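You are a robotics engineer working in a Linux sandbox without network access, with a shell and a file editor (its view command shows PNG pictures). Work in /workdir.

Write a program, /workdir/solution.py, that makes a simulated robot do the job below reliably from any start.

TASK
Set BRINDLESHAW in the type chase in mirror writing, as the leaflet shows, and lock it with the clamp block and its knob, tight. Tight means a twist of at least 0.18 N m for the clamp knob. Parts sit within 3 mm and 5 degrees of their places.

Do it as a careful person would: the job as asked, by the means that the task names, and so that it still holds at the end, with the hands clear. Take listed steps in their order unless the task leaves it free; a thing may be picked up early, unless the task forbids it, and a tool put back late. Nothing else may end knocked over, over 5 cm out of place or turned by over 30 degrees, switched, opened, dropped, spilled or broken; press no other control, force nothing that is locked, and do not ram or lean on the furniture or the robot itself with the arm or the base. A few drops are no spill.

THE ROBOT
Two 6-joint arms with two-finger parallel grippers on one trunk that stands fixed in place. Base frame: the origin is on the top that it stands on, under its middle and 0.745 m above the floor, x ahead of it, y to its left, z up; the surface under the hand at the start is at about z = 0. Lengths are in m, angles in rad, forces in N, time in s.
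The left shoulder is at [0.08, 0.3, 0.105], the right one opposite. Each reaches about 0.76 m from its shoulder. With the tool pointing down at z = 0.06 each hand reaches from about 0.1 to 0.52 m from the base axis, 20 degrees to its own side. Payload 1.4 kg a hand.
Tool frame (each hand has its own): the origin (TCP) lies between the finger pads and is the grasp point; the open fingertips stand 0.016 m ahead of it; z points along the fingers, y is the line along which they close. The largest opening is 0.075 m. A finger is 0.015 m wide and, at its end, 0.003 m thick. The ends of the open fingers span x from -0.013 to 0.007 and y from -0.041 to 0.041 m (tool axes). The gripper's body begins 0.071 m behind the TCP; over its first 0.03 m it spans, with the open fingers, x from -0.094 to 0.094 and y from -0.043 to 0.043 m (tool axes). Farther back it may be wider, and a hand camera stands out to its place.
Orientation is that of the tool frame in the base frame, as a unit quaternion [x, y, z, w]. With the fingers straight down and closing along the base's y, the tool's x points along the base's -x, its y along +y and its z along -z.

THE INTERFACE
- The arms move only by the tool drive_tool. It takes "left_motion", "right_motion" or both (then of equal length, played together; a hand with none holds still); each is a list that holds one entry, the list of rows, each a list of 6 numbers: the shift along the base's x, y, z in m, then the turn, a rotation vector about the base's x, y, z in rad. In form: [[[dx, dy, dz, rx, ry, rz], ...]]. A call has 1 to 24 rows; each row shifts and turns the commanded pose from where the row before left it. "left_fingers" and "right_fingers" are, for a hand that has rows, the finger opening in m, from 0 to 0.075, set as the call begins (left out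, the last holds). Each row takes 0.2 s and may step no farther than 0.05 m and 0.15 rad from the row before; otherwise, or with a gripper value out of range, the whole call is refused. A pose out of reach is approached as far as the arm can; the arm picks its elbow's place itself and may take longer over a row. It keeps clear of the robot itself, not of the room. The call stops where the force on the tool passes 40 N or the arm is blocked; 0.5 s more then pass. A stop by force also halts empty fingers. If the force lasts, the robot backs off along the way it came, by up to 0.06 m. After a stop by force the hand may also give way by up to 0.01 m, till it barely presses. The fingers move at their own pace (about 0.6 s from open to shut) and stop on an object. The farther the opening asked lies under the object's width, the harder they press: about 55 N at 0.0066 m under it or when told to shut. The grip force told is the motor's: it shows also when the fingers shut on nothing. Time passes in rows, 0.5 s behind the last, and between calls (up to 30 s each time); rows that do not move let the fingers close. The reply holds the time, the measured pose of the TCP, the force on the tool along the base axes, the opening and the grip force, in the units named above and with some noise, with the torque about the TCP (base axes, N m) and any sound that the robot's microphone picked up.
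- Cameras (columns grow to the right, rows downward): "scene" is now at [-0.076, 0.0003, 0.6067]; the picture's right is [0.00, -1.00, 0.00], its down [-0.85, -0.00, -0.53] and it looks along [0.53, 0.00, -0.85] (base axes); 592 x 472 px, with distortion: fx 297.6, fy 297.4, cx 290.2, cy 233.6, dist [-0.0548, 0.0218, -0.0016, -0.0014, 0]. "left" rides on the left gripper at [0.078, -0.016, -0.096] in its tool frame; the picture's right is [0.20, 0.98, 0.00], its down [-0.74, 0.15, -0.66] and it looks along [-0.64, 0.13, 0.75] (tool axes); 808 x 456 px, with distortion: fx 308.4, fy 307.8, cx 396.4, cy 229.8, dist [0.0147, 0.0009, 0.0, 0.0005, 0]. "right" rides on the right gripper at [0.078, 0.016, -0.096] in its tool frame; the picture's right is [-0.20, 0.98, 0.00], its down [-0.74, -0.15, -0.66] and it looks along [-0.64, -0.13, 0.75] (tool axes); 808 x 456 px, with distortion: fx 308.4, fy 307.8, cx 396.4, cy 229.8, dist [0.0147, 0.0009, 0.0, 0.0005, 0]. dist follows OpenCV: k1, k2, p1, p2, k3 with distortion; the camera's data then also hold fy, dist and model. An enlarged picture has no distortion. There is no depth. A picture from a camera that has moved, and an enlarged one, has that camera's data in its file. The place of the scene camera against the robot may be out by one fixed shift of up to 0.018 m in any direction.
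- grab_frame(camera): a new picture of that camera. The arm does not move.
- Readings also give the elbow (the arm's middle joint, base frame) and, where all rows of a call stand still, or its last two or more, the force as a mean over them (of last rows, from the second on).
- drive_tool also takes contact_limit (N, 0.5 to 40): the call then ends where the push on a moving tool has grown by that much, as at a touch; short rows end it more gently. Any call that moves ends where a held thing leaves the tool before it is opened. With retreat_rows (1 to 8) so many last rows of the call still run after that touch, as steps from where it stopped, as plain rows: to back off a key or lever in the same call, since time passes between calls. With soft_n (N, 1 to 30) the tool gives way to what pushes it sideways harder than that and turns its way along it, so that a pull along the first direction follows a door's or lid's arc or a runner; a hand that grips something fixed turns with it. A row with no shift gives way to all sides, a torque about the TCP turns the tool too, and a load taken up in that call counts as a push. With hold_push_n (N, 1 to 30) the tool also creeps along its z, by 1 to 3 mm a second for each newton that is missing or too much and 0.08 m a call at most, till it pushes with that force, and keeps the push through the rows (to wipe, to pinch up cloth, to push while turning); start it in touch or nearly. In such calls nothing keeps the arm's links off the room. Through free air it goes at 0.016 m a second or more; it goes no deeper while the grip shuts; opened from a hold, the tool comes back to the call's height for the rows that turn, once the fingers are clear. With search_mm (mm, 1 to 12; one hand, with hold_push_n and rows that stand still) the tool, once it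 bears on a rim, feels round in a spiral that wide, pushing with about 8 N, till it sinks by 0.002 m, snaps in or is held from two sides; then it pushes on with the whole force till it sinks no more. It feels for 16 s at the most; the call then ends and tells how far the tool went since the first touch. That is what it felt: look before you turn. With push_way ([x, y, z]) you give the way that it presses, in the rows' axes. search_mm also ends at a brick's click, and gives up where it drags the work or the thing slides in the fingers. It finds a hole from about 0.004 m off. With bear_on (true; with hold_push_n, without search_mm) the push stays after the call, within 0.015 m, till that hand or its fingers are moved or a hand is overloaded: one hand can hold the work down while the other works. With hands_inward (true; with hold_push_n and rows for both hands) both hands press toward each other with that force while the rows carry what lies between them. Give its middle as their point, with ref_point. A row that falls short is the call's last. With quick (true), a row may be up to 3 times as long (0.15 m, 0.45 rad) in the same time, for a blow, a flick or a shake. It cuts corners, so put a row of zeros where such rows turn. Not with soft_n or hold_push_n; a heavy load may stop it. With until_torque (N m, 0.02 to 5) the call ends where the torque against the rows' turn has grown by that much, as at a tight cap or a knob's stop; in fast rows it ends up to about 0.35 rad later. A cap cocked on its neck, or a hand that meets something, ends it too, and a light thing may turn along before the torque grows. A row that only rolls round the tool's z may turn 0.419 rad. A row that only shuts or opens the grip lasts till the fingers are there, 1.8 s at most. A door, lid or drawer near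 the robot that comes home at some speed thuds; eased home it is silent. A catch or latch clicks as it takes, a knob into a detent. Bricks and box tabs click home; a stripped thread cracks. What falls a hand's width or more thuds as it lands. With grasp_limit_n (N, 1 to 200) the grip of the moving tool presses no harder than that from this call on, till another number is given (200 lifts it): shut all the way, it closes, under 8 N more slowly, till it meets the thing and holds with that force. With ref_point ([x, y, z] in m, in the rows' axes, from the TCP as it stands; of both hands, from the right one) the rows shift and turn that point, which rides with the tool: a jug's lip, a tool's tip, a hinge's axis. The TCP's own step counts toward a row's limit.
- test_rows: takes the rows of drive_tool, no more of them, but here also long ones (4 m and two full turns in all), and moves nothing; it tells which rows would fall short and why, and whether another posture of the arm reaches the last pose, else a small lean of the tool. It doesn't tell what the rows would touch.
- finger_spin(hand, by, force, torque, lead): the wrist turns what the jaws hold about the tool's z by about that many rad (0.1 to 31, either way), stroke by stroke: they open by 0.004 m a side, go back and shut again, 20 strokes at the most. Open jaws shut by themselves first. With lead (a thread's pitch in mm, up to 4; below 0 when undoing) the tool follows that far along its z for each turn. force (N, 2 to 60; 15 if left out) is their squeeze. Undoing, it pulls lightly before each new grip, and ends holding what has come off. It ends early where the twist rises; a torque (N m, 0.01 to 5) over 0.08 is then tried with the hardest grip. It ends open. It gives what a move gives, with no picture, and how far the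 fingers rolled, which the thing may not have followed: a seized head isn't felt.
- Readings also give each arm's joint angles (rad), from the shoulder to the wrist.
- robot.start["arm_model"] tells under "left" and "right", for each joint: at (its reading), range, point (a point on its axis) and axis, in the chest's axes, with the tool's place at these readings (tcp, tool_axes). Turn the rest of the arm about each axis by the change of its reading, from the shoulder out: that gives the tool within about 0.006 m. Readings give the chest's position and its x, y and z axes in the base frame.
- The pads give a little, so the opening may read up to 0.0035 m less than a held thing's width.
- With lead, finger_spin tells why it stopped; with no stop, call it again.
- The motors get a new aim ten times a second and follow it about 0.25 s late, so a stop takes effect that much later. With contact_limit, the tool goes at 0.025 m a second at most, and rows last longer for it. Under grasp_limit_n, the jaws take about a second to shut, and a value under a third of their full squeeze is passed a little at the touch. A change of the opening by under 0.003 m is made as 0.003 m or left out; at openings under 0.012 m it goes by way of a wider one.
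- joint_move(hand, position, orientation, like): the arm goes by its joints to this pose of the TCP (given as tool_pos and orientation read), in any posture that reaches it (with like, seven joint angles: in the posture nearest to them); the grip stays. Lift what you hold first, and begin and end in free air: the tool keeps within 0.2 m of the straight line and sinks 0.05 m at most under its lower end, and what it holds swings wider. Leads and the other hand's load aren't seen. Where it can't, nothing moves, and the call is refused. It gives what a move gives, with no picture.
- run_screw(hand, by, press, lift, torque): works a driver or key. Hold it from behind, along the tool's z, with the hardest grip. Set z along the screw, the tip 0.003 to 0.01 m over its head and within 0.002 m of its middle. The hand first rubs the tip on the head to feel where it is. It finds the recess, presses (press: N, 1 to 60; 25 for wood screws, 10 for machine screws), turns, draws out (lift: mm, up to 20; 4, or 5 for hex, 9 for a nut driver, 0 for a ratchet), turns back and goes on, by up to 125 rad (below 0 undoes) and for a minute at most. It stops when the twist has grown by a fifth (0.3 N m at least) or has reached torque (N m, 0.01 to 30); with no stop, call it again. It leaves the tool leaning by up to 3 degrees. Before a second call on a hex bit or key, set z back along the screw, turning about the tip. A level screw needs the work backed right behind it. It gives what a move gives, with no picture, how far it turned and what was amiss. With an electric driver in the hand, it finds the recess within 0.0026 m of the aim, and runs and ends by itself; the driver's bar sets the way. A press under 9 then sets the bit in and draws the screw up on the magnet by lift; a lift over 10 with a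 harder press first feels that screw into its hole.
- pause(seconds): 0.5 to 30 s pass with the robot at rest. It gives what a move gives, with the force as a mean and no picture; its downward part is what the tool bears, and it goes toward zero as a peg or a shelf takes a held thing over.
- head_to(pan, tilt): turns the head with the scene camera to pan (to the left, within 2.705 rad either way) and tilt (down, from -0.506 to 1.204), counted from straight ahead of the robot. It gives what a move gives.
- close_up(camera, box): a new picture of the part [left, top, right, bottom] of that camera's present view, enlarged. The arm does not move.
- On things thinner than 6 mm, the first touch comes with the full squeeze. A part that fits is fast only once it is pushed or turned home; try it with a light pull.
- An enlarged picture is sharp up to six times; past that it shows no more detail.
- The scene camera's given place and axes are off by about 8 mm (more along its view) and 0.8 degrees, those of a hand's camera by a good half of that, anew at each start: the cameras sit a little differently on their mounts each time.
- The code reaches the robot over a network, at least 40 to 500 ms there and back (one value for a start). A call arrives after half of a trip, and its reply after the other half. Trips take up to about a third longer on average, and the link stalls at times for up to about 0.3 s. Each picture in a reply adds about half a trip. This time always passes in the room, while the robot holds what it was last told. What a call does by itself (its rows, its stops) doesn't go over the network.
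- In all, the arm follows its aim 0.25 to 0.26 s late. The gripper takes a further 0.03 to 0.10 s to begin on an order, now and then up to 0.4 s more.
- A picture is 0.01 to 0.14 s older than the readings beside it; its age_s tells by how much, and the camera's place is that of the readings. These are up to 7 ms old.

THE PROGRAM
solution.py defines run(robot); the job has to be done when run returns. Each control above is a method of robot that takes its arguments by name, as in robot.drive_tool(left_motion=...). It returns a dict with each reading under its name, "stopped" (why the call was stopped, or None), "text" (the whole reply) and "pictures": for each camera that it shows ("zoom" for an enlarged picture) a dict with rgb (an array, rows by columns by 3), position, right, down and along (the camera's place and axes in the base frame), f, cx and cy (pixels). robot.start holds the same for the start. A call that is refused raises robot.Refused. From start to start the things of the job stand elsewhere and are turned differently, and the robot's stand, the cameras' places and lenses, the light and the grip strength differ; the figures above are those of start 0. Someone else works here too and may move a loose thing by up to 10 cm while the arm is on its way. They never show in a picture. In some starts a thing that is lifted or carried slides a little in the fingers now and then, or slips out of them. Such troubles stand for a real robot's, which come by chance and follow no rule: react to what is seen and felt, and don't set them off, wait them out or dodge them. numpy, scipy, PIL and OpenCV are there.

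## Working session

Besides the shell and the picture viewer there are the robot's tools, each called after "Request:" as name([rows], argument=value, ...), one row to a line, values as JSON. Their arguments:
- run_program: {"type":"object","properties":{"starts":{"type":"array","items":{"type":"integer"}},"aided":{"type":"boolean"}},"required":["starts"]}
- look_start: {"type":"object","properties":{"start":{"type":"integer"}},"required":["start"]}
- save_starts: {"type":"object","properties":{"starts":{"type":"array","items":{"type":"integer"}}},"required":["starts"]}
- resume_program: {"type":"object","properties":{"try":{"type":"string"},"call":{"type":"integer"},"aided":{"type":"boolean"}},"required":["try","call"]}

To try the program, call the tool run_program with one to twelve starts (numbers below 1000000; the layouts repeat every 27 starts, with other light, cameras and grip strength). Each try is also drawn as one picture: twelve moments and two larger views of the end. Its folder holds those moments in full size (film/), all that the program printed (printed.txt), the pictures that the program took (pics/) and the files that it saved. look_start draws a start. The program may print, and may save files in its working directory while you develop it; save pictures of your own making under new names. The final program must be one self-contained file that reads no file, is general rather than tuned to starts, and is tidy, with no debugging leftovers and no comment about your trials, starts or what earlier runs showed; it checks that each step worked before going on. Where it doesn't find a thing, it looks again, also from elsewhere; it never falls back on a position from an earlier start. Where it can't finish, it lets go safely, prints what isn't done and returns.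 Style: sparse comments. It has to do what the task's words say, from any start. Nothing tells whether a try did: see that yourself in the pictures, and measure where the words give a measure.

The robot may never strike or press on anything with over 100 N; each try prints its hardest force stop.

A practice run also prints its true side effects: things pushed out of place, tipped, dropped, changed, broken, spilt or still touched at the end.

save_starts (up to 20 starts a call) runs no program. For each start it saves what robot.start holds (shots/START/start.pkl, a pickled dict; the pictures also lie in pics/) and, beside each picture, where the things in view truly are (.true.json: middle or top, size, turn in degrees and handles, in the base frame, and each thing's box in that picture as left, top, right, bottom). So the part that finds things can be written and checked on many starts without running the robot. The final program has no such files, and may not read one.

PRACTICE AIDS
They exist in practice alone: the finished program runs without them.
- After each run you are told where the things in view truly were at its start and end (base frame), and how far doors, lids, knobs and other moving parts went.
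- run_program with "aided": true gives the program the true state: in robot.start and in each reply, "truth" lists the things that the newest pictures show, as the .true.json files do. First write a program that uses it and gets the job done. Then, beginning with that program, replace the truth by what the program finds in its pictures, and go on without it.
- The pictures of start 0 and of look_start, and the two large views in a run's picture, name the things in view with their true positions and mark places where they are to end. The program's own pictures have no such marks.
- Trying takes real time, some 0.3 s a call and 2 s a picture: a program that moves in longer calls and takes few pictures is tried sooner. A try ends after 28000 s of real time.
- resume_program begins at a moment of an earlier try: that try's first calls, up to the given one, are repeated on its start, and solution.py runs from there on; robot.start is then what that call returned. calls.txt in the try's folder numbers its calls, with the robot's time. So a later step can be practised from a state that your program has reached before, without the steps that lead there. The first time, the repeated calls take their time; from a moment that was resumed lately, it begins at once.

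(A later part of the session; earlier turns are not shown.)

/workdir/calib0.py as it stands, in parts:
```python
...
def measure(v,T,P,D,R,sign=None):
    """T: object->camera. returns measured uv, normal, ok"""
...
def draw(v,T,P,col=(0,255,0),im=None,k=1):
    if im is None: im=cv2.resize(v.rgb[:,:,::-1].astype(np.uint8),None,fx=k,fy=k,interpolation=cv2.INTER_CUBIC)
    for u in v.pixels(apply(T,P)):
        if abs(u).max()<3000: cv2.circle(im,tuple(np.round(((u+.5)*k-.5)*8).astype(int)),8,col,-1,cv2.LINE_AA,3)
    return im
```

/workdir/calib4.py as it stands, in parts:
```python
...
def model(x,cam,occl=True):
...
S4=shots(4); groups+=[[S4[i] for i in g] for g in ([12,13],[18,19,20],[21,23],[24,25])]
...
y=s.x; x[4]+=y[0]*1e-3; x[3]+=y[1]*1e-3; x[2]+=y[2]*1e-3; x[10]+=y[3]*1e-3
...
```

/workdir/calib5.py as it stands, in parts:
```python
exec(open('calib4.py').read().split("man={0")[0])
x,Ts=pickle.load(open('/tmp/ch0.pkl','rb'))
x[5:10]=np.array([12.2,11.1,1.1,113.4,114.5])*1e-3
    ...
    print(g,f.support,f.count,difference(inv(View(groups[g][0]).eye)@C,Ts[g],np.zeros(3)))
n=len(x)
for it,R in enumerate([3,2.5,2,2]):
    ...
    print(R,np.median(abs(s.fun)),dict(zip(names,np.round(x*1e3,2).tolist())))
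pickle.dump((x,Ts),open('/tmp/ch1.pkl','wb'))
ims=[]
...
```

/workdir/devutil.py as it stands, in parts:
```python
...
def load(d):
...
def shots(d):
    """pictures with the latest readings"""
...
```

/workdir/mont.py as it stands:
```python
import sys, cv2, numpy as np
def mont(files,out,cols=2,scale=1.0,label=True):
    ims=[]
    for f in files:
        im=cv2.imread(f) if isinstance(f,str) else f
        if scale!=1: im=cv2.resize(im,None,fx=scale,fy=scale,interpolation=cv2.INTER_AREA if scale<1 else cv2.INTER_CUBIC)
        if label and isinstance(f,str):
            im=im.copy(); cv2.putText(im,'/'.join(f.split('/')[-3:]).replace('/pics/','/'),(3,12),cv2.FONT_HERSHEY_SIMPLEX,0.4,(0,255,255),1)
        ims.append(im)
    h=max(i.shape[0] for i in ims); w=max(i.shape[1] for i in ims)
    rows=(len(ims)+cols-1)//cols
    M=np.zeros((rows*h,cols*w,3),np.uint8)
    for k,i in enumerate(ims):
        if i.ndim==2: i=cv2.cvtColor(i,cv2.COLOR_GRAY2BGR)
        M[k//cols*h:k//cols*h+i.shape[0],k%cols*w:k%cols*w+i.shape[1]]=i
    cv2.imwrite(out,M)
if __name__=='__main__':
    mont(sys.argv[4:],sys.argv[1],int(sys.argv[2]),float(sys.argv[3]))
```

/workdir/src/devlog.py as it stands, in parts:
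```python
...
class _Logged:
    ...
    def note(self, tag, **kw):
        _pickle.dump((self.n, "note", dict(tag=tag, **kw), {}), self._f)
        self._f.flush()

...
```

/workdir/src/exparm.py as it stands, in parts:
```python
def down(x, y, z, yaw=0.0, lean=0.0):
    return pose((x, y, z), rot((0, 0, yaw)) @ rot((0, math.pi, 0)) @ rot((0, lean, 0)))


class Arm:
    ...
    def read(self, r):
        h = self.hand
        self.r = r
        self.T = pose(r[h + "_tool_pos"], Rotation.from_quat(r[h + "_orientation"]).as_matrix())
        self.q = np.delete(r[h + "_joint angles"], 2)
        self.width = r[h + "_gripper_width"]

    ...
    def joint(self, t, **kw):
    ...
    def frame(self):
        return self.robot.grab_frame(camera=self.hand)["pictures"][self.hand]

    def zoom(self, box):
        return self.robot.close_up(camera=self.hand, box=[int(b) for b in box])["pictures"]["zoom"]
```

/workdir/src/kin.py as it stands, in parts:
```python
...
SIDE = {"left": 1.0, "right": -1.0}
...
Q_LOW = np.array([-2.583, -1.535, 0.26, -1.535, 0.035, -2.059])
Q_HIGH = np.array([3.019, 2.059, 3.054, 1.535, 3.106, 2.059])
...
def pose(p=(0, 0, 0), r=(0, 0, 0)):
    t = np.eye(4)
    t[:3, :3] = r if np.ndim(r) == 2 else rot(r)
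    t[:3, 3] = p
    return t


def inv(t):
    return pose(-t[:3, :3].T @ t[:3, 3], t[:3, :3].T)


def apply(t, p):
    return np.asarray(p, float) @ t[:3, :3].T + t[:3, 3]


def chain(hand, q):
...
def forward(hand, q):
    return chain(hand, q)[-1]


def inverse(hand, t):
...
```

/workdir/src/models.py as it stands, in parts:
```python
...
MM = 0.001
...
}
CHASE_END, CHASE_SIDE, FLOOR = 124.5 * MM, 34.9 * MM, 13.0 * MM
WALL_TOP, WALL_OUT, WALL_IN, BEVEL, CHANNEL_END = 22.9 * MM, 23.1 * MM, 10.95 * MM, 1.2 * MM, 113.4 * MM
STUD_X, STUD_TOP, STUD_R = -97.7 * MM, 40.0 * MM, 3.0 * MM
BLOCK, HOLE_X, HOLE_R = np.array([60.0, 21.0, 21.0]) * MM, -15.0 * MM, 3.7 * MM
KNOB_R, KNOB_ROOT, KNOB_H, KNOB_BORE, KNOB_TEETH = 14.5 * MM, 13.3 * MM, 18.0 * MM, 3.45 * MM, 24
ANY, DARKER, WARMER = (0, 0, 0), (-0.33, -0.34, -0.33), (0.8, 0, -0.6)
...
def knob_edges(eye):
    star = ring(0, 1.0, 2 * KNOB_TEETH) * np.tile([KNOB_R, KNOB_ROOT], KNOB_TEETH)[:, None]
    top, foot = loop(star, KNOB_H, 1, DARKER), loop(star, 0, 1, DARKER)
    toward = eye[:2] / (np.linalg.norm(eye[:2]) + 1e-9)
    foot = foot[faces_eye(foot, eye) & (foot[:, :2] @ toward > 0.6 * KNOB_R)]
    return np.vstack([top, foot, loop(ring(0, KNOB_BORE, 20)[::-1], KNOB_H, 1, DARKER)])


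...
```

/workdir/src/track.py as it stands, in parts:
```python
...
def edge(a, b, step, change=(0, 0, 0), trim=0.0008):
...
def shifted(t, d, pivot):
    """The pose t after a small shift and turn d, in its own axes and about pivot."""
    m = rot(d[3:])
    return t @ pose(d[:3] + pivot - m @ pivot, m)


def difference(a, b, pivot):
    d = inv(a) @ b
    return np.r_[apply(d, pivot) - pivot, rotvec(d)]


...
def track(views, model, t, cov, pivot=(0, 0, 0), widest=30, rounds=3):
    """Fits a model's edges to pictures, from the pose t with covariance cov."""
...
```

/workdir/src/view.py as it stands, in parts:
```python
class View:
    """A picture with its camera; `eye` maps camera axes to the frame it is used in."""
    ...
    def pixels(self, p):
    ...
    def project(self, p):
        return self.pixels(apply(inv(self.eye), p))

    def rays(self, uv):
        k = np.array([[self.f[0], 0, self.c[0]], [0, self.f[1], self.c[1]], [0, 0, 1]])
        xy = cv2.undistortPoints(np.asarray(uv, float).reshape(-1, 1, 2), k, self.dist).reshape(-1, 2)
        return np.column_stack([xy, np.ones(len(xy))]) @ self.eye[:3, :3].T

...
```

View /workdir/v/a.png

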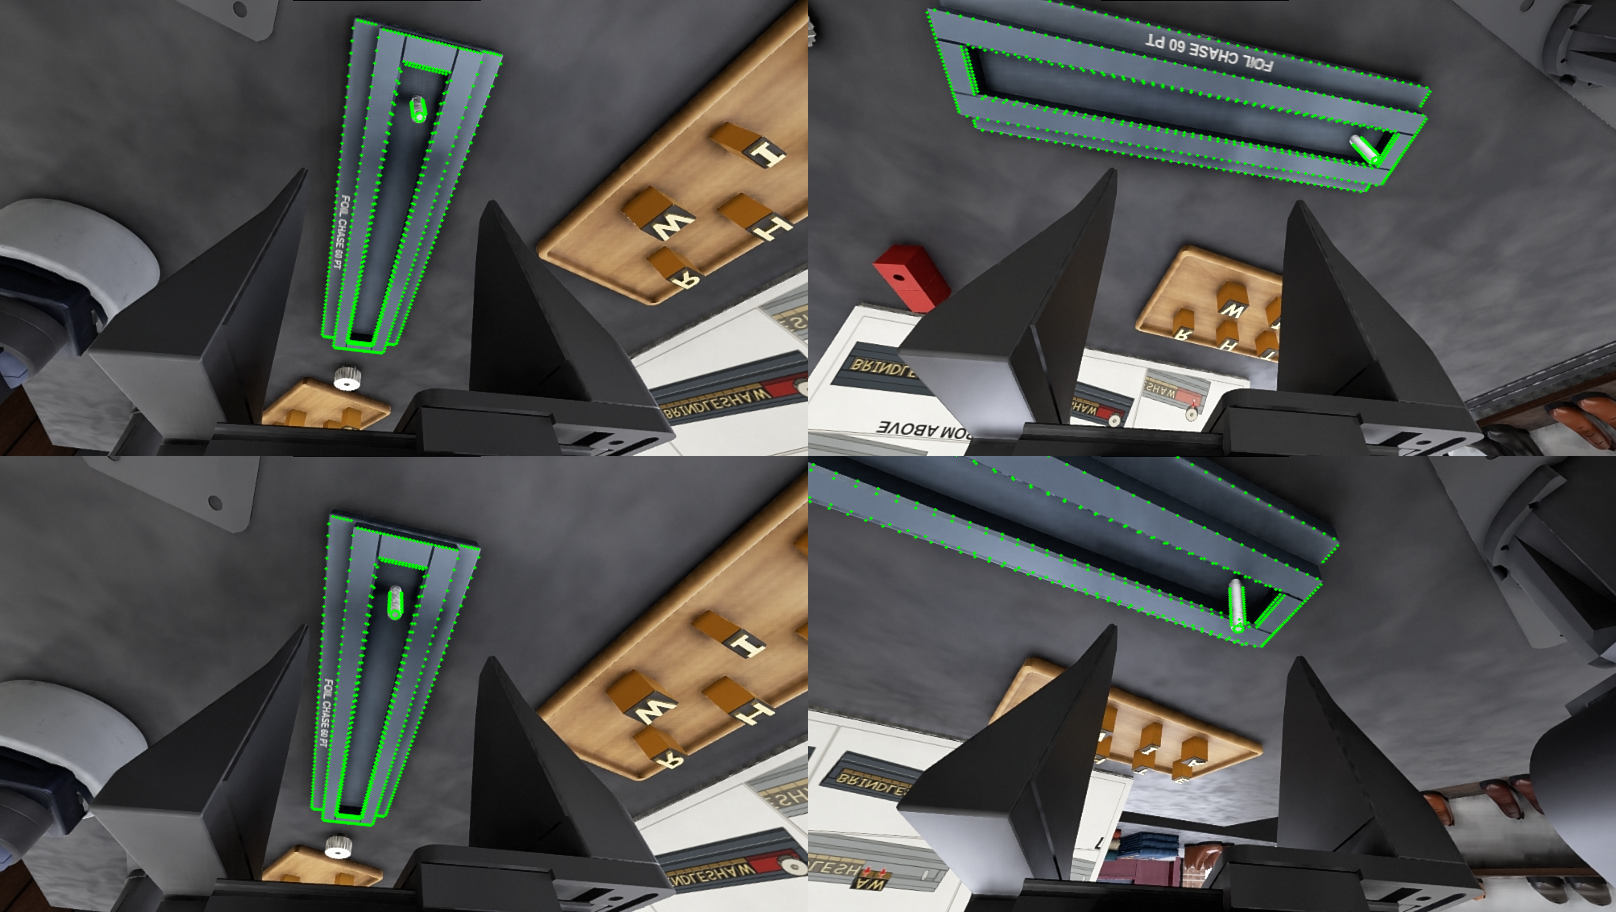

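```bash
cd /workdir && python3 - <<'EOF'
s=open('calib5.py').read()
a=s.index("x,Ts=pickle"); b=s.index("n=len(x)")
s=s[:a]+"x,_=pickle.load(open('/tmp/ch1.pkl','rb')); Ts=pickle.load(open('/tmp/ch2.pkl','rb'))\n"+s[b:s.index("pickle.dump")]
open('calib5.py','w').write(s)
EOF
export OMP_NUM_THREADS=1; python3 calib5.py | tail -1
cat > calib6.py <<'EOF'
exec(open('calib0.py').read())
from mont import mont
S=shots(5); S4=shots(4)
cov=np.diag([0.007]*3+[0.03]*3)**2
def calib(groups,T0,model,setp,x,prior,pivot):
    V=[[View(p,np.eye(4)) for p in g] for g in groups]; Ts=[]
    for g,vs in zip(groups,V):
        T=inv(View(g[0]).eye)@T0
        # centre on the colour blob
        im=vs[0].rgb; m=(im[...,0]>1.8*im[...,1]+10) if model is block_edges else im.min(2)>170
        n,lab,st,cen=cv2.connectedComponentsWithStats(m.astype(np.uint8)); uv=vs[0].pixels(apply(T,pivot))
        cen=cen[1:][st[1:,4]>300]; c=cen[np.linalg.norm(cen-uv,axis=1).argmin()]
        p=apply(T,pivot); T[:3,3]+=vs[0].rays(c)[0]*p[2]-p
        c0=cov.copy(); c0[:3,:3]/=4; c0[5,5]=0.07**2
        f=track(vs[:1],model,T,c0,pivot); f=track(vs[1:],model,f.pose,c0/9,pivot); print(f.support,f.count,difference(inv(View(g[0]).eye)@T0,f.pose,pivot)); Ts.append(f.pose)
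    n=len(x)
    for R in (5,4,3,2):
        M=[]
        for g,vs in enumerate(V):
            cam=inv(Ts[g])[:3,3]; setp(x); E=model(cam); M.append((g,vs[1],cam,len(E),*measure(vs[1],Ts[g],E[:,:3],E[:,3:6],R,E[:,6:])))
        def f(y):
            setp(x+y[:n]*1e-3); r=[]
            for g,v,cam,k,uv,nn,ok in M:
                E=model(cam); d=y[n+6*g:n+6+6*g]*1e-3
                if len(E)!=k: r.append(np.ones(ok.sum())*3); continue
                r.append(((v.pixels(apply(shifted(Ts[g],d*[1,1,1,10,10,10],pivot),E[:,:3]))-uv)*nn).sum(1)[ok])
            return np.r_[np.concatenate(r),y[:n]*prior]
        s=least_squares(f,np.zeros(n+6*len(V)),loss='cauchy',f_scale=R/4,max_nfev=8); y=s.x; x=x+y[:n]*1e-3
        for g in range(len(V)): Ts[g]=shifted(Ts[g],y[n+6*g:n+6+6*g]*1e-3*[1,1,1,10,10,10],pivot)
        print(np.median(abs(s.fun)),x*1e3)
    setp(x)
    return [draw(V[g][1],Ts[g],model(inv(Ts[g])[:3,3])[:,:3])[:,104:704] for g in range(len(V))]
def sb(x): globals().update(BLOCK=x[:3],HOLE_X=x[3],HOLE_R=x[4])
def sk(x): globals().update(KNOB_R=x[0],KNOB_ROOT=x[1],KNOB_H=x[2],KNOB_BORE=x[3])
a=calib([[S[63],S[64]],[S[65],S[66]],[S4[28],S4[29]]],pose((0.419,-0.031,0),(0,0,np.radians(20))),block_edges,sb,np.r_[BLOCK,HOLE_X,HOLE_R],np.array([.3,100,.3,.3,.3]),np.array([0,0,0.012]))
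b=calib([[S[59],S[60]],[S[61],S[62]],[S4[26],S4[27]]],pose((0.241,-0.074,0),(0,0,np.radians(82))),knob_edges,sk,np.array([KNOB_R,KNOB_ROOT,KNOB_H,KNOB_BORE]),np.array([100,.3,.3,.3]),np.array([0,0,0.016]))
mont(a+b,'v/a.png',3,0.8)
EOF
python3 calib6.py
```

```text
2 0.10007382616639623 {'hl': 124.51, 'hb': 34.91, 'zb': 12.67, 'zw': 22.65, 'yo': 23.07, 'yc': 12.15, 'yi': 10.97, 'zc': 1.36, 'xe': 113.44, 'xc': 114.59, 'sx': -97.52, 'sz': 40.0, 'sr': 2.03}
0.9001850987266827 108 [ 0.0056  0.008   0.0034  0.0249 -0.0442  0.016 ]
0.9178658418611219 140 [ 0.0021  0.0114  0.0007  0.037  -0.0263  0.0187]
0.8810595662983661 87 [ 0.0053  0.0075  0.003   0.0258 -0.0546  0.0154]
0.19473157371798736 [ 60.0324  21.      20.6014 -15.0691   3.6505]
0.18905028568887267 [ 60.045   21.      20.5845 -15.0715   3.6514]
0.1848747603210533 [ 60.0493  21.      20.5597 -15.0726   3.6507]
0.17058032586578786 [ 60.063   21.      20.5061 -15.0774   3.6492]
0.6860161408563012 82 [ 0.0103  0.0013 -0.0029 -0.0552 -0.0557  0.0272]
0.8259178148574655 81 [ 0.0133  0.0023  0.0037 -0.0112 -0.0445  0.0328]
0.7997034919459305 76 [ 0.011   0.0025 -0.0011 -0.0079 -0.0467  0.0295]
0.08618880294693557 [14.5    13.4304 17.1979  3.4314]
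0.07565862689586775 [14.5    13.4442 17.1442  3.4328]
0.07310884897344147 [14.5    13.4446 17.1416  3.4331]
0.06912216629451025 [14.5    13.4446 17.1397  3.4337]
```

View /workdir/v/a.png

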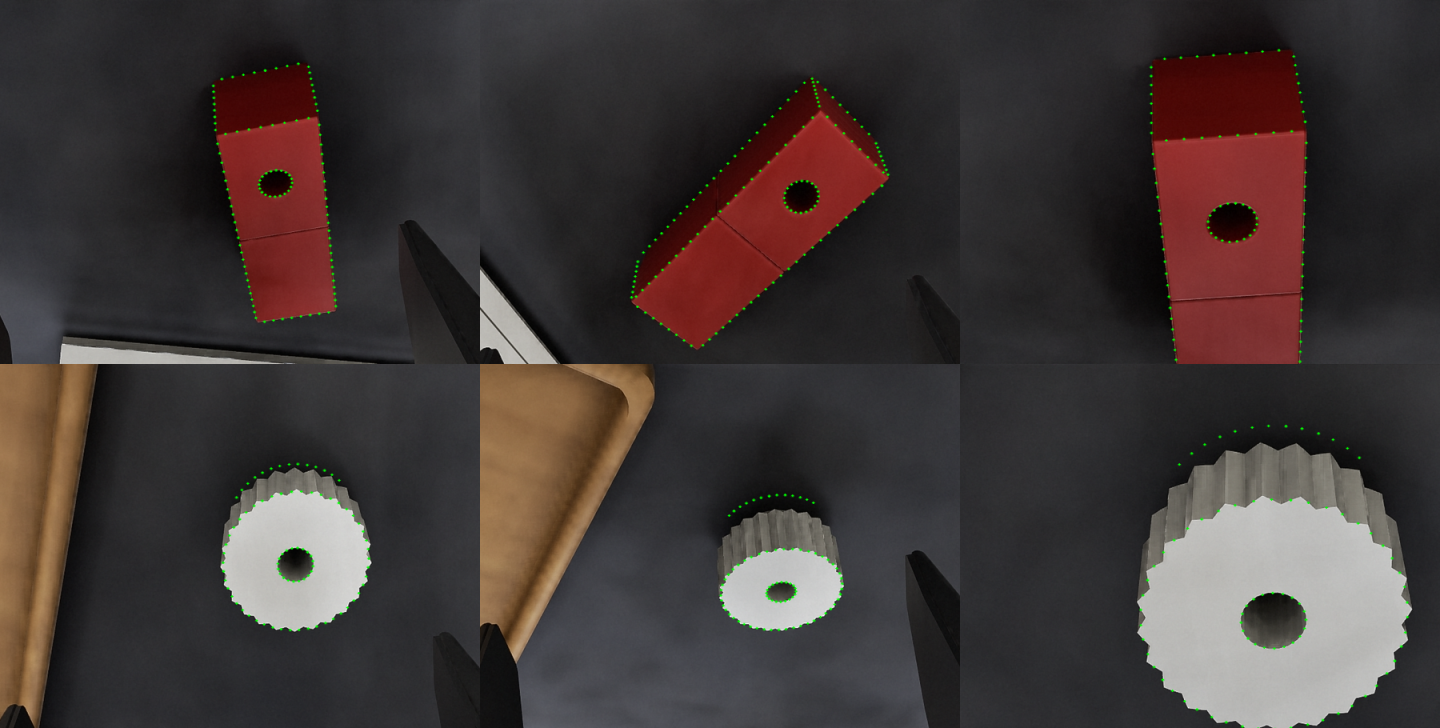

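```bash
cd /workdir && export OMP_NUM_THREADS=1; sed -i 's/top, foot = loop(star, KNOB_H, 1, DARKER), loop(star, 0, 1, DARKER)/top, foot = loop(star, KNOB_H, 1, DARKER), loop(star, KNOB_NECK, 1, DARKER)/; s/^KNOB_R, KNOB_ROOT.*/KNOB_R, KNOB_ROOT, KNOB_BORE, KNOB_TEETH = 14.5 * MM, 13.45 * MM, 3.43 * MM, 24\nKNOB_NECK, KNOB_H = 6.0 * MM, 18.0 * MM/' src/models.py
sed -i 's/KNOB_ROOT=x\[1\],KNOB_H=x\[2\]/KNOB_ROOT=x[1],KNOB_NECK=x[2]/; s/KNOB_R,KNOB_ROOT,KNOB_H,KNOB_BORE/KNOB_R,KNOB_ROOT,KNOB_NECK,KNOB_BORE/' calib6.py; python3 calib6.py | tail -7
cat > calib7.py <<'EOF'
exec(open('calib0.py').read())
from mont import mont
S=shots(4)
def lens(hand):
    s=SIDE[hand]; a=np.array([-0.6432,0.1332*s,0.7540]); r=np.array([0.2026*s,0.9793,0]); u,_,v=np.linalg.svd(np.c_[r,np.cross(a,r),a])
    return pose((0.0783,-0.0162*s,-0.0961),u@v)
E=lens('left')
Z={w:View(S[i],E) for w,i in((.075,5),(.05,7),(.03,9),(0,11))}; F={w:View(S[i],E) for w,i in((.075,4),(.05,6),(.03,8),(0,10))}
print([S[i]['read']['left_gripper_width'] for i in (5,7,9,11)])
def tri(obs,s):
    r=least_squares(lambda P:np.concatenate([v.project(P+(0,s*w/2,0))-uv for v,w,uv in obs]),[0,0,0.01]); return r.x*1e3,np.abs(r.fun).max().round(1)
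W=(.075,.05,.03)
for n,s,l in [('tip',-1,[(112,114),(211,131),(287,143)]),('pad',-1,[(127,120),(223,136),(300,149)]),('knee',-1,[(40,230),(118,259),(192,275)]),('tip',1,[(687,211),(602,197),(533,185)]),('pad',1,[(673,214),(588,200),(519,188)]),('back',1,[(647,268),(564,260),(497,252)]),('knee',1,[(763,352),(678,335),(606,322)])]:
    print(n,s,tri([(Z[w],w,uv) for w,uv in zip(W,l)],s))
for n,s,l in [('shoulder',-1,[(88,350),(162,357),(217,362)]),('base',-1,[(170,442),(210,436),(240,428)]),('front in',-1,[(203,357),(268,363),(315,368)]),('sh',1,[(623,350),(582,345),(549,342)]),('backbase',1,[(470,390),(441,391),(417,387)])]:
    print(n,s,tri([(F[w],w,uv) for w,uv in zip(W,l)],s))
ims=[]
for i,box in ((5,(60,90,180,230)),(5,(630,190,750,330)),(9,(240,120,360,260)),(9,(480,170,600,310)),(11,(350,150,470,290))):
    im=cv2.imread(S[i]['file'])[box[1]:box[3],box[0]:box[2]]; ims.append((255*(im/255.)**0.55).astype(np.uint8))
mont(ims,'v/a.png',5,2.6)
EOF
python3 calib7.py
```

```text
0.9917361182404887 82 [ 0.0101  0.0017 -0.0021 -0.0113 -0.0431  0.0286]
0.9682700527715634 81 [ 0.0136  0.002   0.0033 -0.0095 -0.0439  0.033 ]
0.969636194179182 77 [ 0.0112  0.0022 -0.0017 -0.007  -0.0465  0.0296]
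0.09276353901854983 [14.4996 13.4425  5.9817  3.4315]
0.09194561066484633 [14.4993 13.4412  5.9769  3.4317]
0.0923595705854989 [14.4992 13.4405  5.9737  3.4317]
0.09251940524161013 [14.4991 13.4404  5.9729  3.4318]
[0.075, 0.0499, 0.0299, 0.0]
tip -1 (array([11.87  , -1.6776, 10.1455]), np.float64(1.1))
pad -1 (array([10.9942,  0.0283, 10.7484]), np.float64(0.8))
knee -1 (array([-13.9877, -13.0732,  13.2027]), np.float64(12.0))
tip 1 (array([11.6151,  2.167 , 11.2928]), np.float64(0.7))
pad 1 (array([10.7828,  0.412 , 11.2291]), np.float64(0.7))
back 1 (array([ 1.1075, -0.017 ,  9.803 ]), np.float64(4.8))
knee 1 (array([ 2.3566, 13.2363, -4.7405]), np.float64(2.8))
shoulder -1 (array([ 12.41  , -23.7485, -66.9156]), np.float64(0.9))
base -1 (array([-58.1013, -29.6049, -61.2455]), np.float64(9.1))
front in -1 (array([ 10.3182,  -4.8293, -65.4792]), np.float64(0.9))
sh 1 (array([  9.7194,  25.4937, -52.2795]), np.float64(0.6))
backbase 1 (array([-47.6204,   3.4106, -43.5169]), np.float64(1.8))
```

View /workdir/v/a.png

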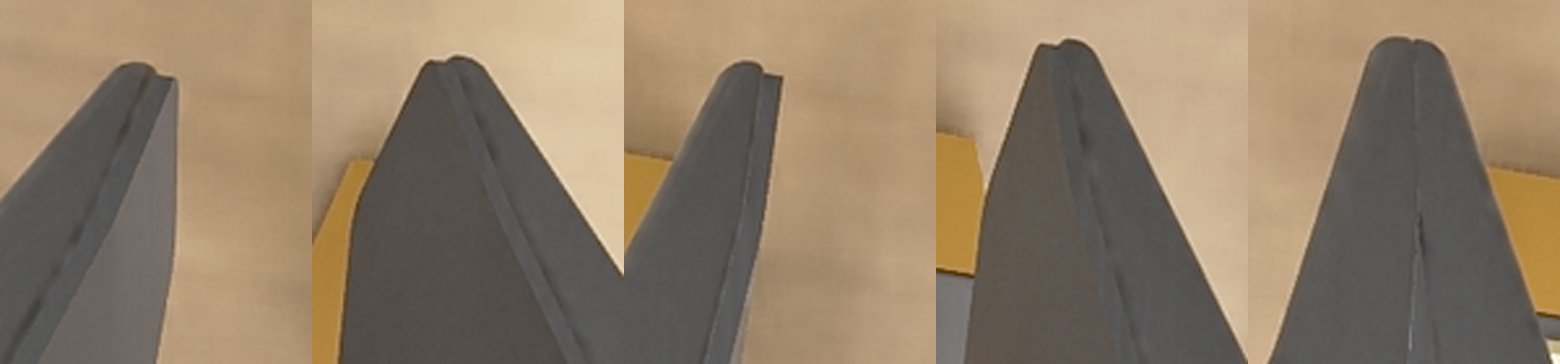

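```bash
cd /workdir && export OMP_NUM_THREADS=1; cat > calib8.py <<'EOF'
exec(open('calib7.py').read().split("print([S[i]")[0])
# finger: front outer edge (2 pts), pad outline (3 pts), tip top
x=np.array([3.2,9.8, 23,-50,  11.0,11.0, 0.5,10.5, -15,-12,  11.6,11.3,0.24,0.2])*1e-3
def model(x,w):
    t0,z0,t1,z1,px,pz,bx,bz,cx,cz,fx,tz,y0,pad=x; E=[]; g=w/2; K=(0.33,0.34,0.33)
    for s in (1,-1):
        def add(a,b,n,lo=0.1,hi=0.9):
            a=np.array((a[0],y0+s*(g+a[1]),a[2])); b=np.array((b[0],y0+s*(g+b[1]),b[2])); a,b=a+(b-a)*lo,a+(b-a)*hi
            if s<0: a,b=b,a
            P,D=seg(a,b,n,0); E.append(np.c_[P,D,np.tile(K,(n,1))])
        add((fx,t0,z0),(fx,t1,z1),14,0.02,0.27 if s<0 else 0.27)
        if w>0.04 or s>0:
            add((bx,pad,bz),(px,pad,pz),6); add((cx,pad,cz),(bx,pad,bz),10)
        add((fx,0.0014,tz),(fx,0.0026,tz),3)
    return np.vstack(E)
M=lambda v:inv(v.eye)
for R in (8,5,3,2):
    ms=[]
    for w in (.075,.05,.03):
        E=model(x,w); ms.append((w,*measure(Z[w],M(Z[w]),E[:,:3],E[:,3:6],R,E[:,6:])))
    def f(y):
        return np.r_[np.concatenate([((Z[w].project(model(x+y*1e-3,w)[:,:3])-uv)*n).sum(1)[ok] for w,uv,n,ok in ms]),y*0.3]
    s=least_squares(f,np.zeros(len(x)),loss='cauchy',f_scale=R/4); x=x+s.x*1e-3; print(np.median(abs(s.fun)),x*1e3)
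mont([draw(Z[w],M(Z[w]),model(x,w)[:,:3])[80:400] for w in (.075,.03)],'v/a.png',2)
pickle.dump(x,open('/tmp/fing.pkl','wb'))
cov=np.diag([0.004]*3+[0.006]*3)**2; D={'left':[],'right':[]}
for st in [0,1,2,3,4,5,6,7,8,9,11,12,13,14,15,16,17,18,19]:
    s=pickle.load(open(f'shots/{st}/start.pkl','rb'))
    for h in SIDE:
        v=View(s['pictures'][h],lens(h)); E=model(x*np.r_[np.ones(12),0,1],0.075); E[:,6:]=0
        f=track([v],lambda e:E,np.eye(4),cov,(0,0,0.01)); d=difference(np.eye(4),f.pose,np.array((0,0,0.01)))
        print(st,h[0],round(f.support,2),(d[:3]*1e3).round(1),end=' | '); D[h].append(d)
    print()
for h in D: print(np.mean(D[h],0)*1e3,np.std(D[h],0)*1e3)
EOF
python3 calib8.py
```

```text
0.48267928522551906 [  2.8896   9.5073  16.4444 -50.96    10.709   11.348    0.0948  11.1653 -17.7022 -10.3882  11.6153  10.9082   0.2937   0.0696]
0.35954283855975333 [  3.0113   9.447   13.8386 -51.3688  10.6833  11.4345   0.0516  11.2086 -17.7577 -10.349   11.7314  10.6871   0.3099   0.0741]
0.3418091778015318 [  3.0255   9.4502  13.8447 -51.3671  10.6813  11.4345   0.1131  11.1784 -17.7703 -10.338   11.7182  10.6241   0.308    0.0638]
0.2858826883267269 [  2.9559   9.4446  13.8325 -51.3685  10.6911  11.3137   0.2811  11.0581 -17.7156 -10.3796  11.8121  10.4068   0.2843   0.0328]
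0 l 0.89 [-0.2  0.3  0. ] | 0 r 0.98 [-6.6  0.7  4. ] | 
1 l 0.89 [-8.2 -1.7  6.8] | 1 r 0.98 [-10.9   1.9   7.5] | 
2 l 0.59 [-10.4   1.2  -1.2] | 2 r 0.97 [-2.7  5.4  6.9] | 
3 l 0.94 [-2.8 -2.4  4.5] | 3 r 0.96 [-2.2  1.1  9.1] | 
4 l 0.98 [-11.5  -0.7   5.5] | 4 r 0.88 [-5.4  3.5 -0.2] | 
5 l 0.93 [ 2.9 -2.7 -6.2] | 5 r 0.98 [-11.1  -1.5   4.2] | 
6 l 0.98 [-4.5 -2.6  5.3] | 6 r 0.95 [ 1.9 -1.1 -2.2] | 
7 l 0.92 [-9.  -1.3  8. ] | 7 r 0.98 [-6.7  2.2  0.3] | 
8 l 0.98 [-13.    5.4   4.6] | 8 r 0.96 [-13.   -1.   12.8] | 
9 l 0.95 [-9.   1.6  9.4] | 9 r 0.94 [-6.5  4.   7.8] | 
11 l 0.92 [-2.6 -3.   3.5] | 11 r 0.89 [-10.   -2.3   0.2] | 
12 l 0.86 [1.5 0.  0.4] | 12 r 0.97 [1.8 3.1 0.9] | 
13 l 0.87 [-4.3 -4.1  5.4] | 13 r 0.94 [-6.   7.4  5.4] | 
14 l 0.96 [-4.5 -2.   3.5] | 14 r 0.96 [-2.3 -3.6  5.4] | 
15 l 0.96 [1.9 3.9 3.8] | 15 r 0.97 [-6.4 -3.  -0.9] | 
16 l 0.96 [-0.1 -2.7  6.4] | 16 r 0.92 [-10.6  -1.7  10.6] | 
17 l 0.94 [-8.5  1.9  5.4] | 17 r 0.97 [-4.5  4.9  8. ] | 
18 l 0.95 [-8.4  4.2  1.9] | 18 r 0.97 [-11.7   2.6   8.7] | 
19 l 0.95 [ 1.2 -1.9 -8. ] | 19 r 0.95 [-7.6  1.8  0.7] | 
[-4.716  -0.3545  3.1117  1.3359  1.6581  2.4446] [4.8623 2.6387 4.3508 3.3119 0.9834 3.0957]
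[-6.3391  1.2899  4.6926 -1.7622  1.5906  0.0202] [4.1975 2.9839 4.2595 3.2656 0.9296 2.8956]
```

View /workdir/v/a.png

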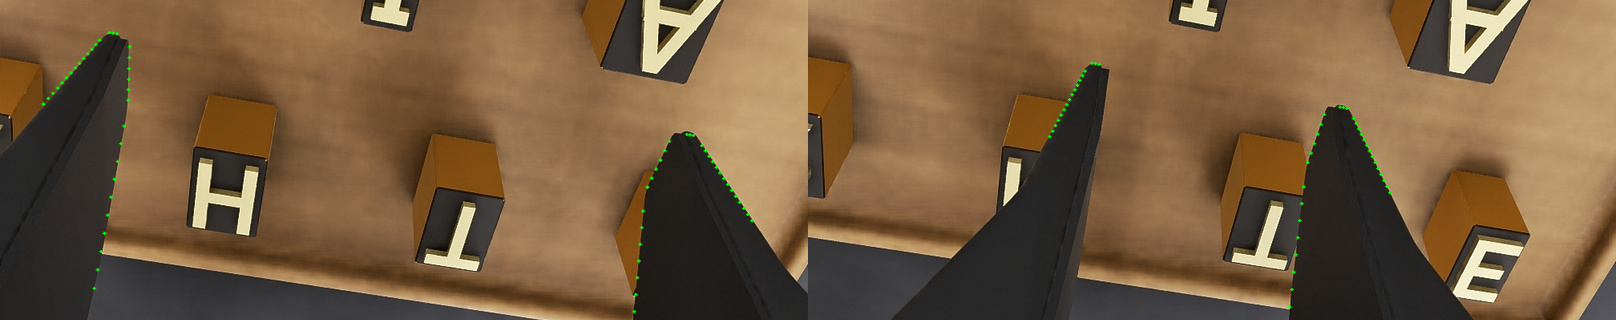

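```bash
cd /workdir && python3 - <<'EOF'
s=open('src/models.py').read()
s=s.replace("124.5 * MM, 34.9 * MM, 13.0 * MM","124.5 * MM, 34.9 * MM, 12.4 * MM").replace("22.9 * MM, 23.1 * MM, 10.95 * MM, 1.2 * MM, 113.4 * MM","22.4 * MM, 23.07 * MM, 10.95 * MM, 1.2 * MM, 113.42 * MM").replace("-97.7 * MM, 40.0 * MM","-97.5 * MM, 39.75 * MM").replace("[60.0, 21.0, 21.0]) * MM, -15.0 * MM, 3.7 * MM","[60.0, 21.0, 20.7]) * MM, -15.05 * MM, 3.65 * MM")
s+='''

# A finger in the tool frame, y counted outward from its pad.
TIP, PAD_FRONT, PAD_BACK, BACK_SLOPE = 15.5 * MM, 5.3 * MM, -5.1 * MM, 0.84
FINGER_HULLS = np.array([
    [(6.5, -0.3, 15.8), (6.5, 3.2, 15), (-5.3, -0.3, 15.6), (-5.3, 3.2, 15), (6.5, 0, -8), (6.5, 7.3, -8),
     (-25, 0, -8), (-25, 8, -8)],
    [(6.5, 0, -8), (6.5, 7.3, -8), (-25, 0, -8), (-25, 8, -8), (7, 0, -64), (7, 26, -56), (-62, 0, -52),
     (-62, 30, -56)]]) * MM


def nominal_lens(hand):
    s = SIDE[hand]
    along, right = np.array([-0.6432, 0.1332 * s, 0.7540]), np.array([0.2026 * s, 0.9793, 0])
    u, _, v = np.linalg.svd(np.column_stack([right, np.cross(along, right), along]))
    return pose((0.0783, -0.0162 * s, -0.0961), u @ v)


def finger_edges(opening):
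    lines = (((6.4, 3.17, 12.5), (6.4, 5.9, -2.7), 1.1), ((-4.3, 0.03, 15.3), (4.5, 0.03, 15.5), 1.5),
             ((-21.3, 0.03, -4.0), (-6.7, 0.03, 13.2), 2.2), ((6.4, 1.2, 14.65), (6.4, 2.8, 14.65), 0.5))
    return np.vstack([edge(*[np.array((x * MM, s * (opening / 2 + y * MM), z * MM)) for x, y, z in (a, b)],
                           step * MM, ANY, 0) for a, b, step in lines for s in (1, -1)])


def finger_mask(view, opening):
    """What the gripper hides in a view whose eye is given in the tool frame."""
    mask = np.zeros((view.h, view.w), np.float32)
    shapes = [hull * (1, s, 1) + (0, s * opening / 2, 0) for hull in FINGER_HULLS for s in (1, -1)]
    shapes.append(np.array([(x, y, z) for x in (-0.09, 0.012) for y in (-0.06, 0.06) for z in (-0.056, -0.08)]))
    for shape in shapes:
        cv2.fillConvexPoly(mask, cv2.convexHull(np.rint(view.project(shape)).astype(np.int32)), 1.0)
    return cv2.dilate(mask, np.ones((7, 7)))
'''
open('src/models.py','w').write(s)
EOF
cat > src/e3.py <<'EOF'


def run(robot):
    rng = np.random.default_rng(1)
    c = LOG.truth["type chase"]; C = pose((*c["centre"][:2], 0), (0, 0, math.radians(c["yaw"])))
    for hand in SIDE:
        A = Arm(robot, hand); home = A.cmd.copy()
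        A.frame(); LOG.note("finger"); A.zoom((270, 130, 530, 280))
        k = 0
        for _ in range(3000):
            p = apply(C, (rng.uniform(-0.1, 0.1), rng.uniform(-0.03, 0.03), 0))
            z = rng.uniform(0.065, 0.13); yaw = rng.uniform(-math.pi, math.pi); lean = rng.uniform(-0.35, 0.1)
            t = down(p[0], p[1], z, yaw, lean); t[:3, 3] += t[:3, 0] * [1, 1, 0] * (z - 0.03) * math.tan(0.55 - lean)
            q = inverse(hand, t)
            if q is None or (q < Q_LOW + 0.12).any() or (q > Q_HIGH - 0.12).any():
                continue
            w = chain(hand, q)[4][:3, 3]; cam = apply(t, (0.09, 0, -0.1))
            if min(np.linalg.norm(u[:2] - b) for u in (w, t[:3, 3], cam) for b in ((0, 0), (0.06, 0.3), (0.06, -0.3))) < 0.14 or max(w[0], cam[0]) > 0.42:
                continue
            if np.linalg.norm(inverse(hand, A.cmd) - q) > 2.0:
                continue
            A.joint(t); LOG.note("chase"); A.frame(); k += 1
            if k % 6 == 0:
                for s in (1, -1):
                    A.joint(forward(hand, q + s * 0.05 * np.array([1, 0.5, -0.5, 1, 1, 1]))); A.joint(t); LOG.note("back"); A.frame()
            if k == 24:
                break
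        LOG.note("none")
        A.joint(home)
EOF
cat src/kin.py src/exparm.py src/e3.py src/devlog.py > solution.py
```

```text
(no output)
```

Request:
run_program(starts=[3,17,8], aided=true)

```text
start 3: the program ran to its end; ended at 238 s after 155 calls; force stops 0; side effects: none; picture: runs/006_start3/film.png
truly, at the start (base frame, m): type chase middle [0.226, -0.002, 0.02], turned 34.0 degrees; letter b type middle [0.263, -0.308, 0.016], turned -82.0 degrees; letter r type middle [0.408, 0.223, 0.016], turned -91.0 degrees; letter i type middle [0.355, 0.299, 0.016], turned -91.0 degrees; letter n type middle [0.256, -0.259, 0.016], turned -82.0 degrees; letter d type middle [0.31, -0.251, 0.016], turned -82.0 degrees; letter l type middle [0.317, -0.301, 0.016], turned -82.0 degrees; letter e type middle [0.411, 0.373, 0.016], turned -91.0 degrees; letter s type middle [0.303, -0.202, 0.016], turned -82.0 degrees; letter h type middle [0.409, 0.273, 0.016], turned -91.0 degrees; letter a type middle [0.356, 0.349, 0.016], turned -91.0 degrees; letter w type middle [0.355, 0.249, 0.016], turned -91.0 degrees; clamp block middle [0.413, -0.1, 0.011], turned -58.0 degrees; clamp knob middle [-0.005, -0.146, 0.009], turned 95.0 degrees; letter t type middle [0.41, 0.323, 0.016], turned -91.0 degrees; left type tray middle [0.382, 0.299, 0.006], turned -91.0 degrees
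truly, at the end (base frame, m): type chase middle [0.226, -0.002, 0.02], turned 34.0 degrees; letter b type middle [0.263, -0.308, 0.016], turned -82.0 degrees; letter r type middle [0.408, 0.223, 0.016], turned -91.0 degrees; letter i type middle [0.355, 0.299, 0.016], turned -91.0 degrees; letter n type middle [0.256, -0.259, 0.016], turned -82.0 degrees; letter d type middle [0.31, -0.251, 0.016], turned -82.0 degrees; letter l type middle [0.317, -0.301, 0.016], turned -82.0 degrees; letter e type middle [0.411, 0.373, 0.016], turned -91.0 degrees; letter s type middle [0.303, -0.202, 0.016], turned -82.0 degrees; letter h type middle [0.409, 0.273, 0.016], turned -91.0 degrees; letter a type middle [0.356, 0.349, 0.016], turned -91.0 degrees; letter w type middle [0.355, 0.249, 0.016], turned -91.0 degrees; clamp block middle [0.413, -0.1, 0.011], turned -58.0 degrees; clamp knob middle [-0.005, -0.146, 0.009], turned 95.0 degrees; letter t type middle [0.41, 0.323, 0.016], turned -91.0 degrees; left type tray middle [0.382, 0.299, 0.006], turned -91.0 degrees
real seconds 132 cpu 2 calls 155

start 17: the program ran to its end; ended at 258 s after 156 calls; force stops 0; side effects: none; picture: runs/006_start17/film.png
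truly, at the start (base frame, m): type chase middle [0.216, -0.021, 0.02], turned 109.0 degrees; letter b type middle [0.222, -0.314, 0.016], turned -99.0 degrees; letter r type middle [0.371, 0.262, 0.016], turned -74.0 degrees; letter i type middle [0.299, 0.32, 0.016], turned -74.0 degrees; letter n type middle [0.23, -0.265, 0.016], turned -99.0 degrees; letter d type middle [0.283, -0.274, 0.016], turned -99.0 degrees; letter l type middle [0.275, -0.323, 0.016], turned -99.0 degrees; letter e type middle [0.331, 0.407, 0.016], turned -74.0 degrees; letter s type middle [0.291, -0.224, 0.016], turned -99.0 degrees; letter h type middle [0.358, 0.31, 0.016], turned -74.0 degrees; letter a type middle [0.286, 0.368, 0.016], turned -74.0 degrees; letter w type middle [0.313, 0.272, 0.016], turned -74.0 degrees; clamp block middle [0.288, 0.149, 0.011], turned -152.0 degrees; clamp knob middle [0.414, -0.05, 0.009], turned 1.0 degrees; letter t type middle [0.345, 0.359, 0.016], turned -74.0 degrees; left type tray middle [0.325, 0.327, 0.006], turned -74.0 degrees
truly, at the end (base frame, m): type chase middle [0.216, -0.021, 0.02], turned 109.0 degrees; letter b type middle [0.222, -0.314, 0.016], turned -99.0 degrees; letter r type middle [0.371, 0.262, 0.016], turned -74.0 degrees; letter i type middle [0.299, 0.32, 0.016], turned -74.0 degrees; letter n type middle [0.23, -0.265, 0.016], turned -99.0 degrees; letter d type middle [0.283, -0.274, 0.016], turned -99.0 degrees; letter l type middle [0.275, -0.323, 0.016], turned -99.0 degrees; letter e type middle [0.331, 0.407, 0.016], turned -74.0 degrees; letter s type middle [0.291, -0.224, 0.016], turned -99.0 degrees; letter h type middle [0.358, 0.31, 0.016], turned -74.0 degrees; letter a type middle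 [0.286, 0.368, 0.016], turned -74.0 degrees; letter w type middle [0.313, 0.272, 0.016], turned -74.0 degrees; clamp block middle [0.288, 0.149, 0.011], turned -152.0 degrees; clamp knob middle [0.414, -0.05, 0.009], turned 1.0 degrees; letter t type middle [0.345, 0.359, 0.016], turned -74.0 degrees; left type tray middle [0.325, 0.327, 0.006], turned -74.0 degrees
real seconds 138 cpu 2 calls 156

start 8: the program ran to its end; ended at 283 s after 154 calls; force stops 0; side effects: none; picture: runs/006_start8/film.png
truly, at the start (base frame, m): type chase middle [0.182, -0.065, 0.02], turned -114.0 degrees; letter b type middle [0.26, -0.353, 0.016], turned -113.0 degrees; letter r type middle [0.267, 0.18, 0.016], turned -107.0 degrees; letter i type middle [0.237, 0.268, 0.016], turned -107.0 degrees; letter n type middle [0.28, -0.307, 0.016], turned -113.0 degrees; letter d type middle [0.329, -0.328, 0.016], turned -113.0 degrees; letter l type middle [0.31, -0.374, 0.016], turned -113.0 degrees; letter e type middle [0.311, 0.324, 0.016], turned -107.0 degrees; letter s type middle [0.349, -0.282, 0.016], turned -113.0 degrees; letter h type middle [0.281, 0.228, 0.016], turned -107.0 degrees; letter a type middle [0.252, 0.316, 0.016], turned -107.0 degrees; letter w type middle [0.222, 0.22, 0.016], turned -107.0 degrees; clamp block middle [0.438, -0.122, 0.011], turned 42.0 degrees; clamp knob middle [0.31, -0.03, 0.009], turned 25.0 degrees; letter t type middle [0.296, 0.276, 0.016], turned -107.0 degrees; right type tray middle [0.295, -0.341, 0.006], turned -113.0 degrees
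truly, at the end (base frame, m): type chase middle [0.182, -0.065, 0.02], turned -114.0 degrees; letter b type middle [0.26, -0.353, 0.016], turned -113.0 degrees; letter r type middle [0.267, 0.18, 0.016], turned -107.0 degrees; letter i type middle [0.237, 0.268, 0.016], turned -107.0 degrees; letter n type middle [0.28, -0.307, 0.016], turned -113.0 degrees; letter d type middle [0.329, -0.328, 0.016], turned -113.0 degrees; letter l type middle [0.31, -0.374, 0.016], turned -113.0 degrees; letter e type middle [0.311, 0.324, 0.016], turned -107.0 degrees; letter s type middle [0.349, -0.282, 0.016], turned -113.0 degrees; letter h type middle [0.281, 0.228, 0.016], turned -107.0 degrees; letter a type middle [0.252, 0.316, 0.016], turned -107.0 degrees; letter w type middle [0.222, 0.22, 0.016], turned -107.0 degrees; clamp block middle [0.438, -0.122, 0.011], turned 42.0 degrees; clamp knob middle [0.31, -0.03, 0.009], turned 25.0 degrees; letter t type middle [0.296, 0.276, 0.016], turned -107.0 degrees; right type tray middle [0.295, -0.341, 0.006], turned -113.0 degrees
real seconds 143 cpu 2 calls 154
```

```bash
ls /workdir/runs
```

```text
002_start0
003_start0
004_start0
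005_start0
006_start17
006_start3
006_start8
```

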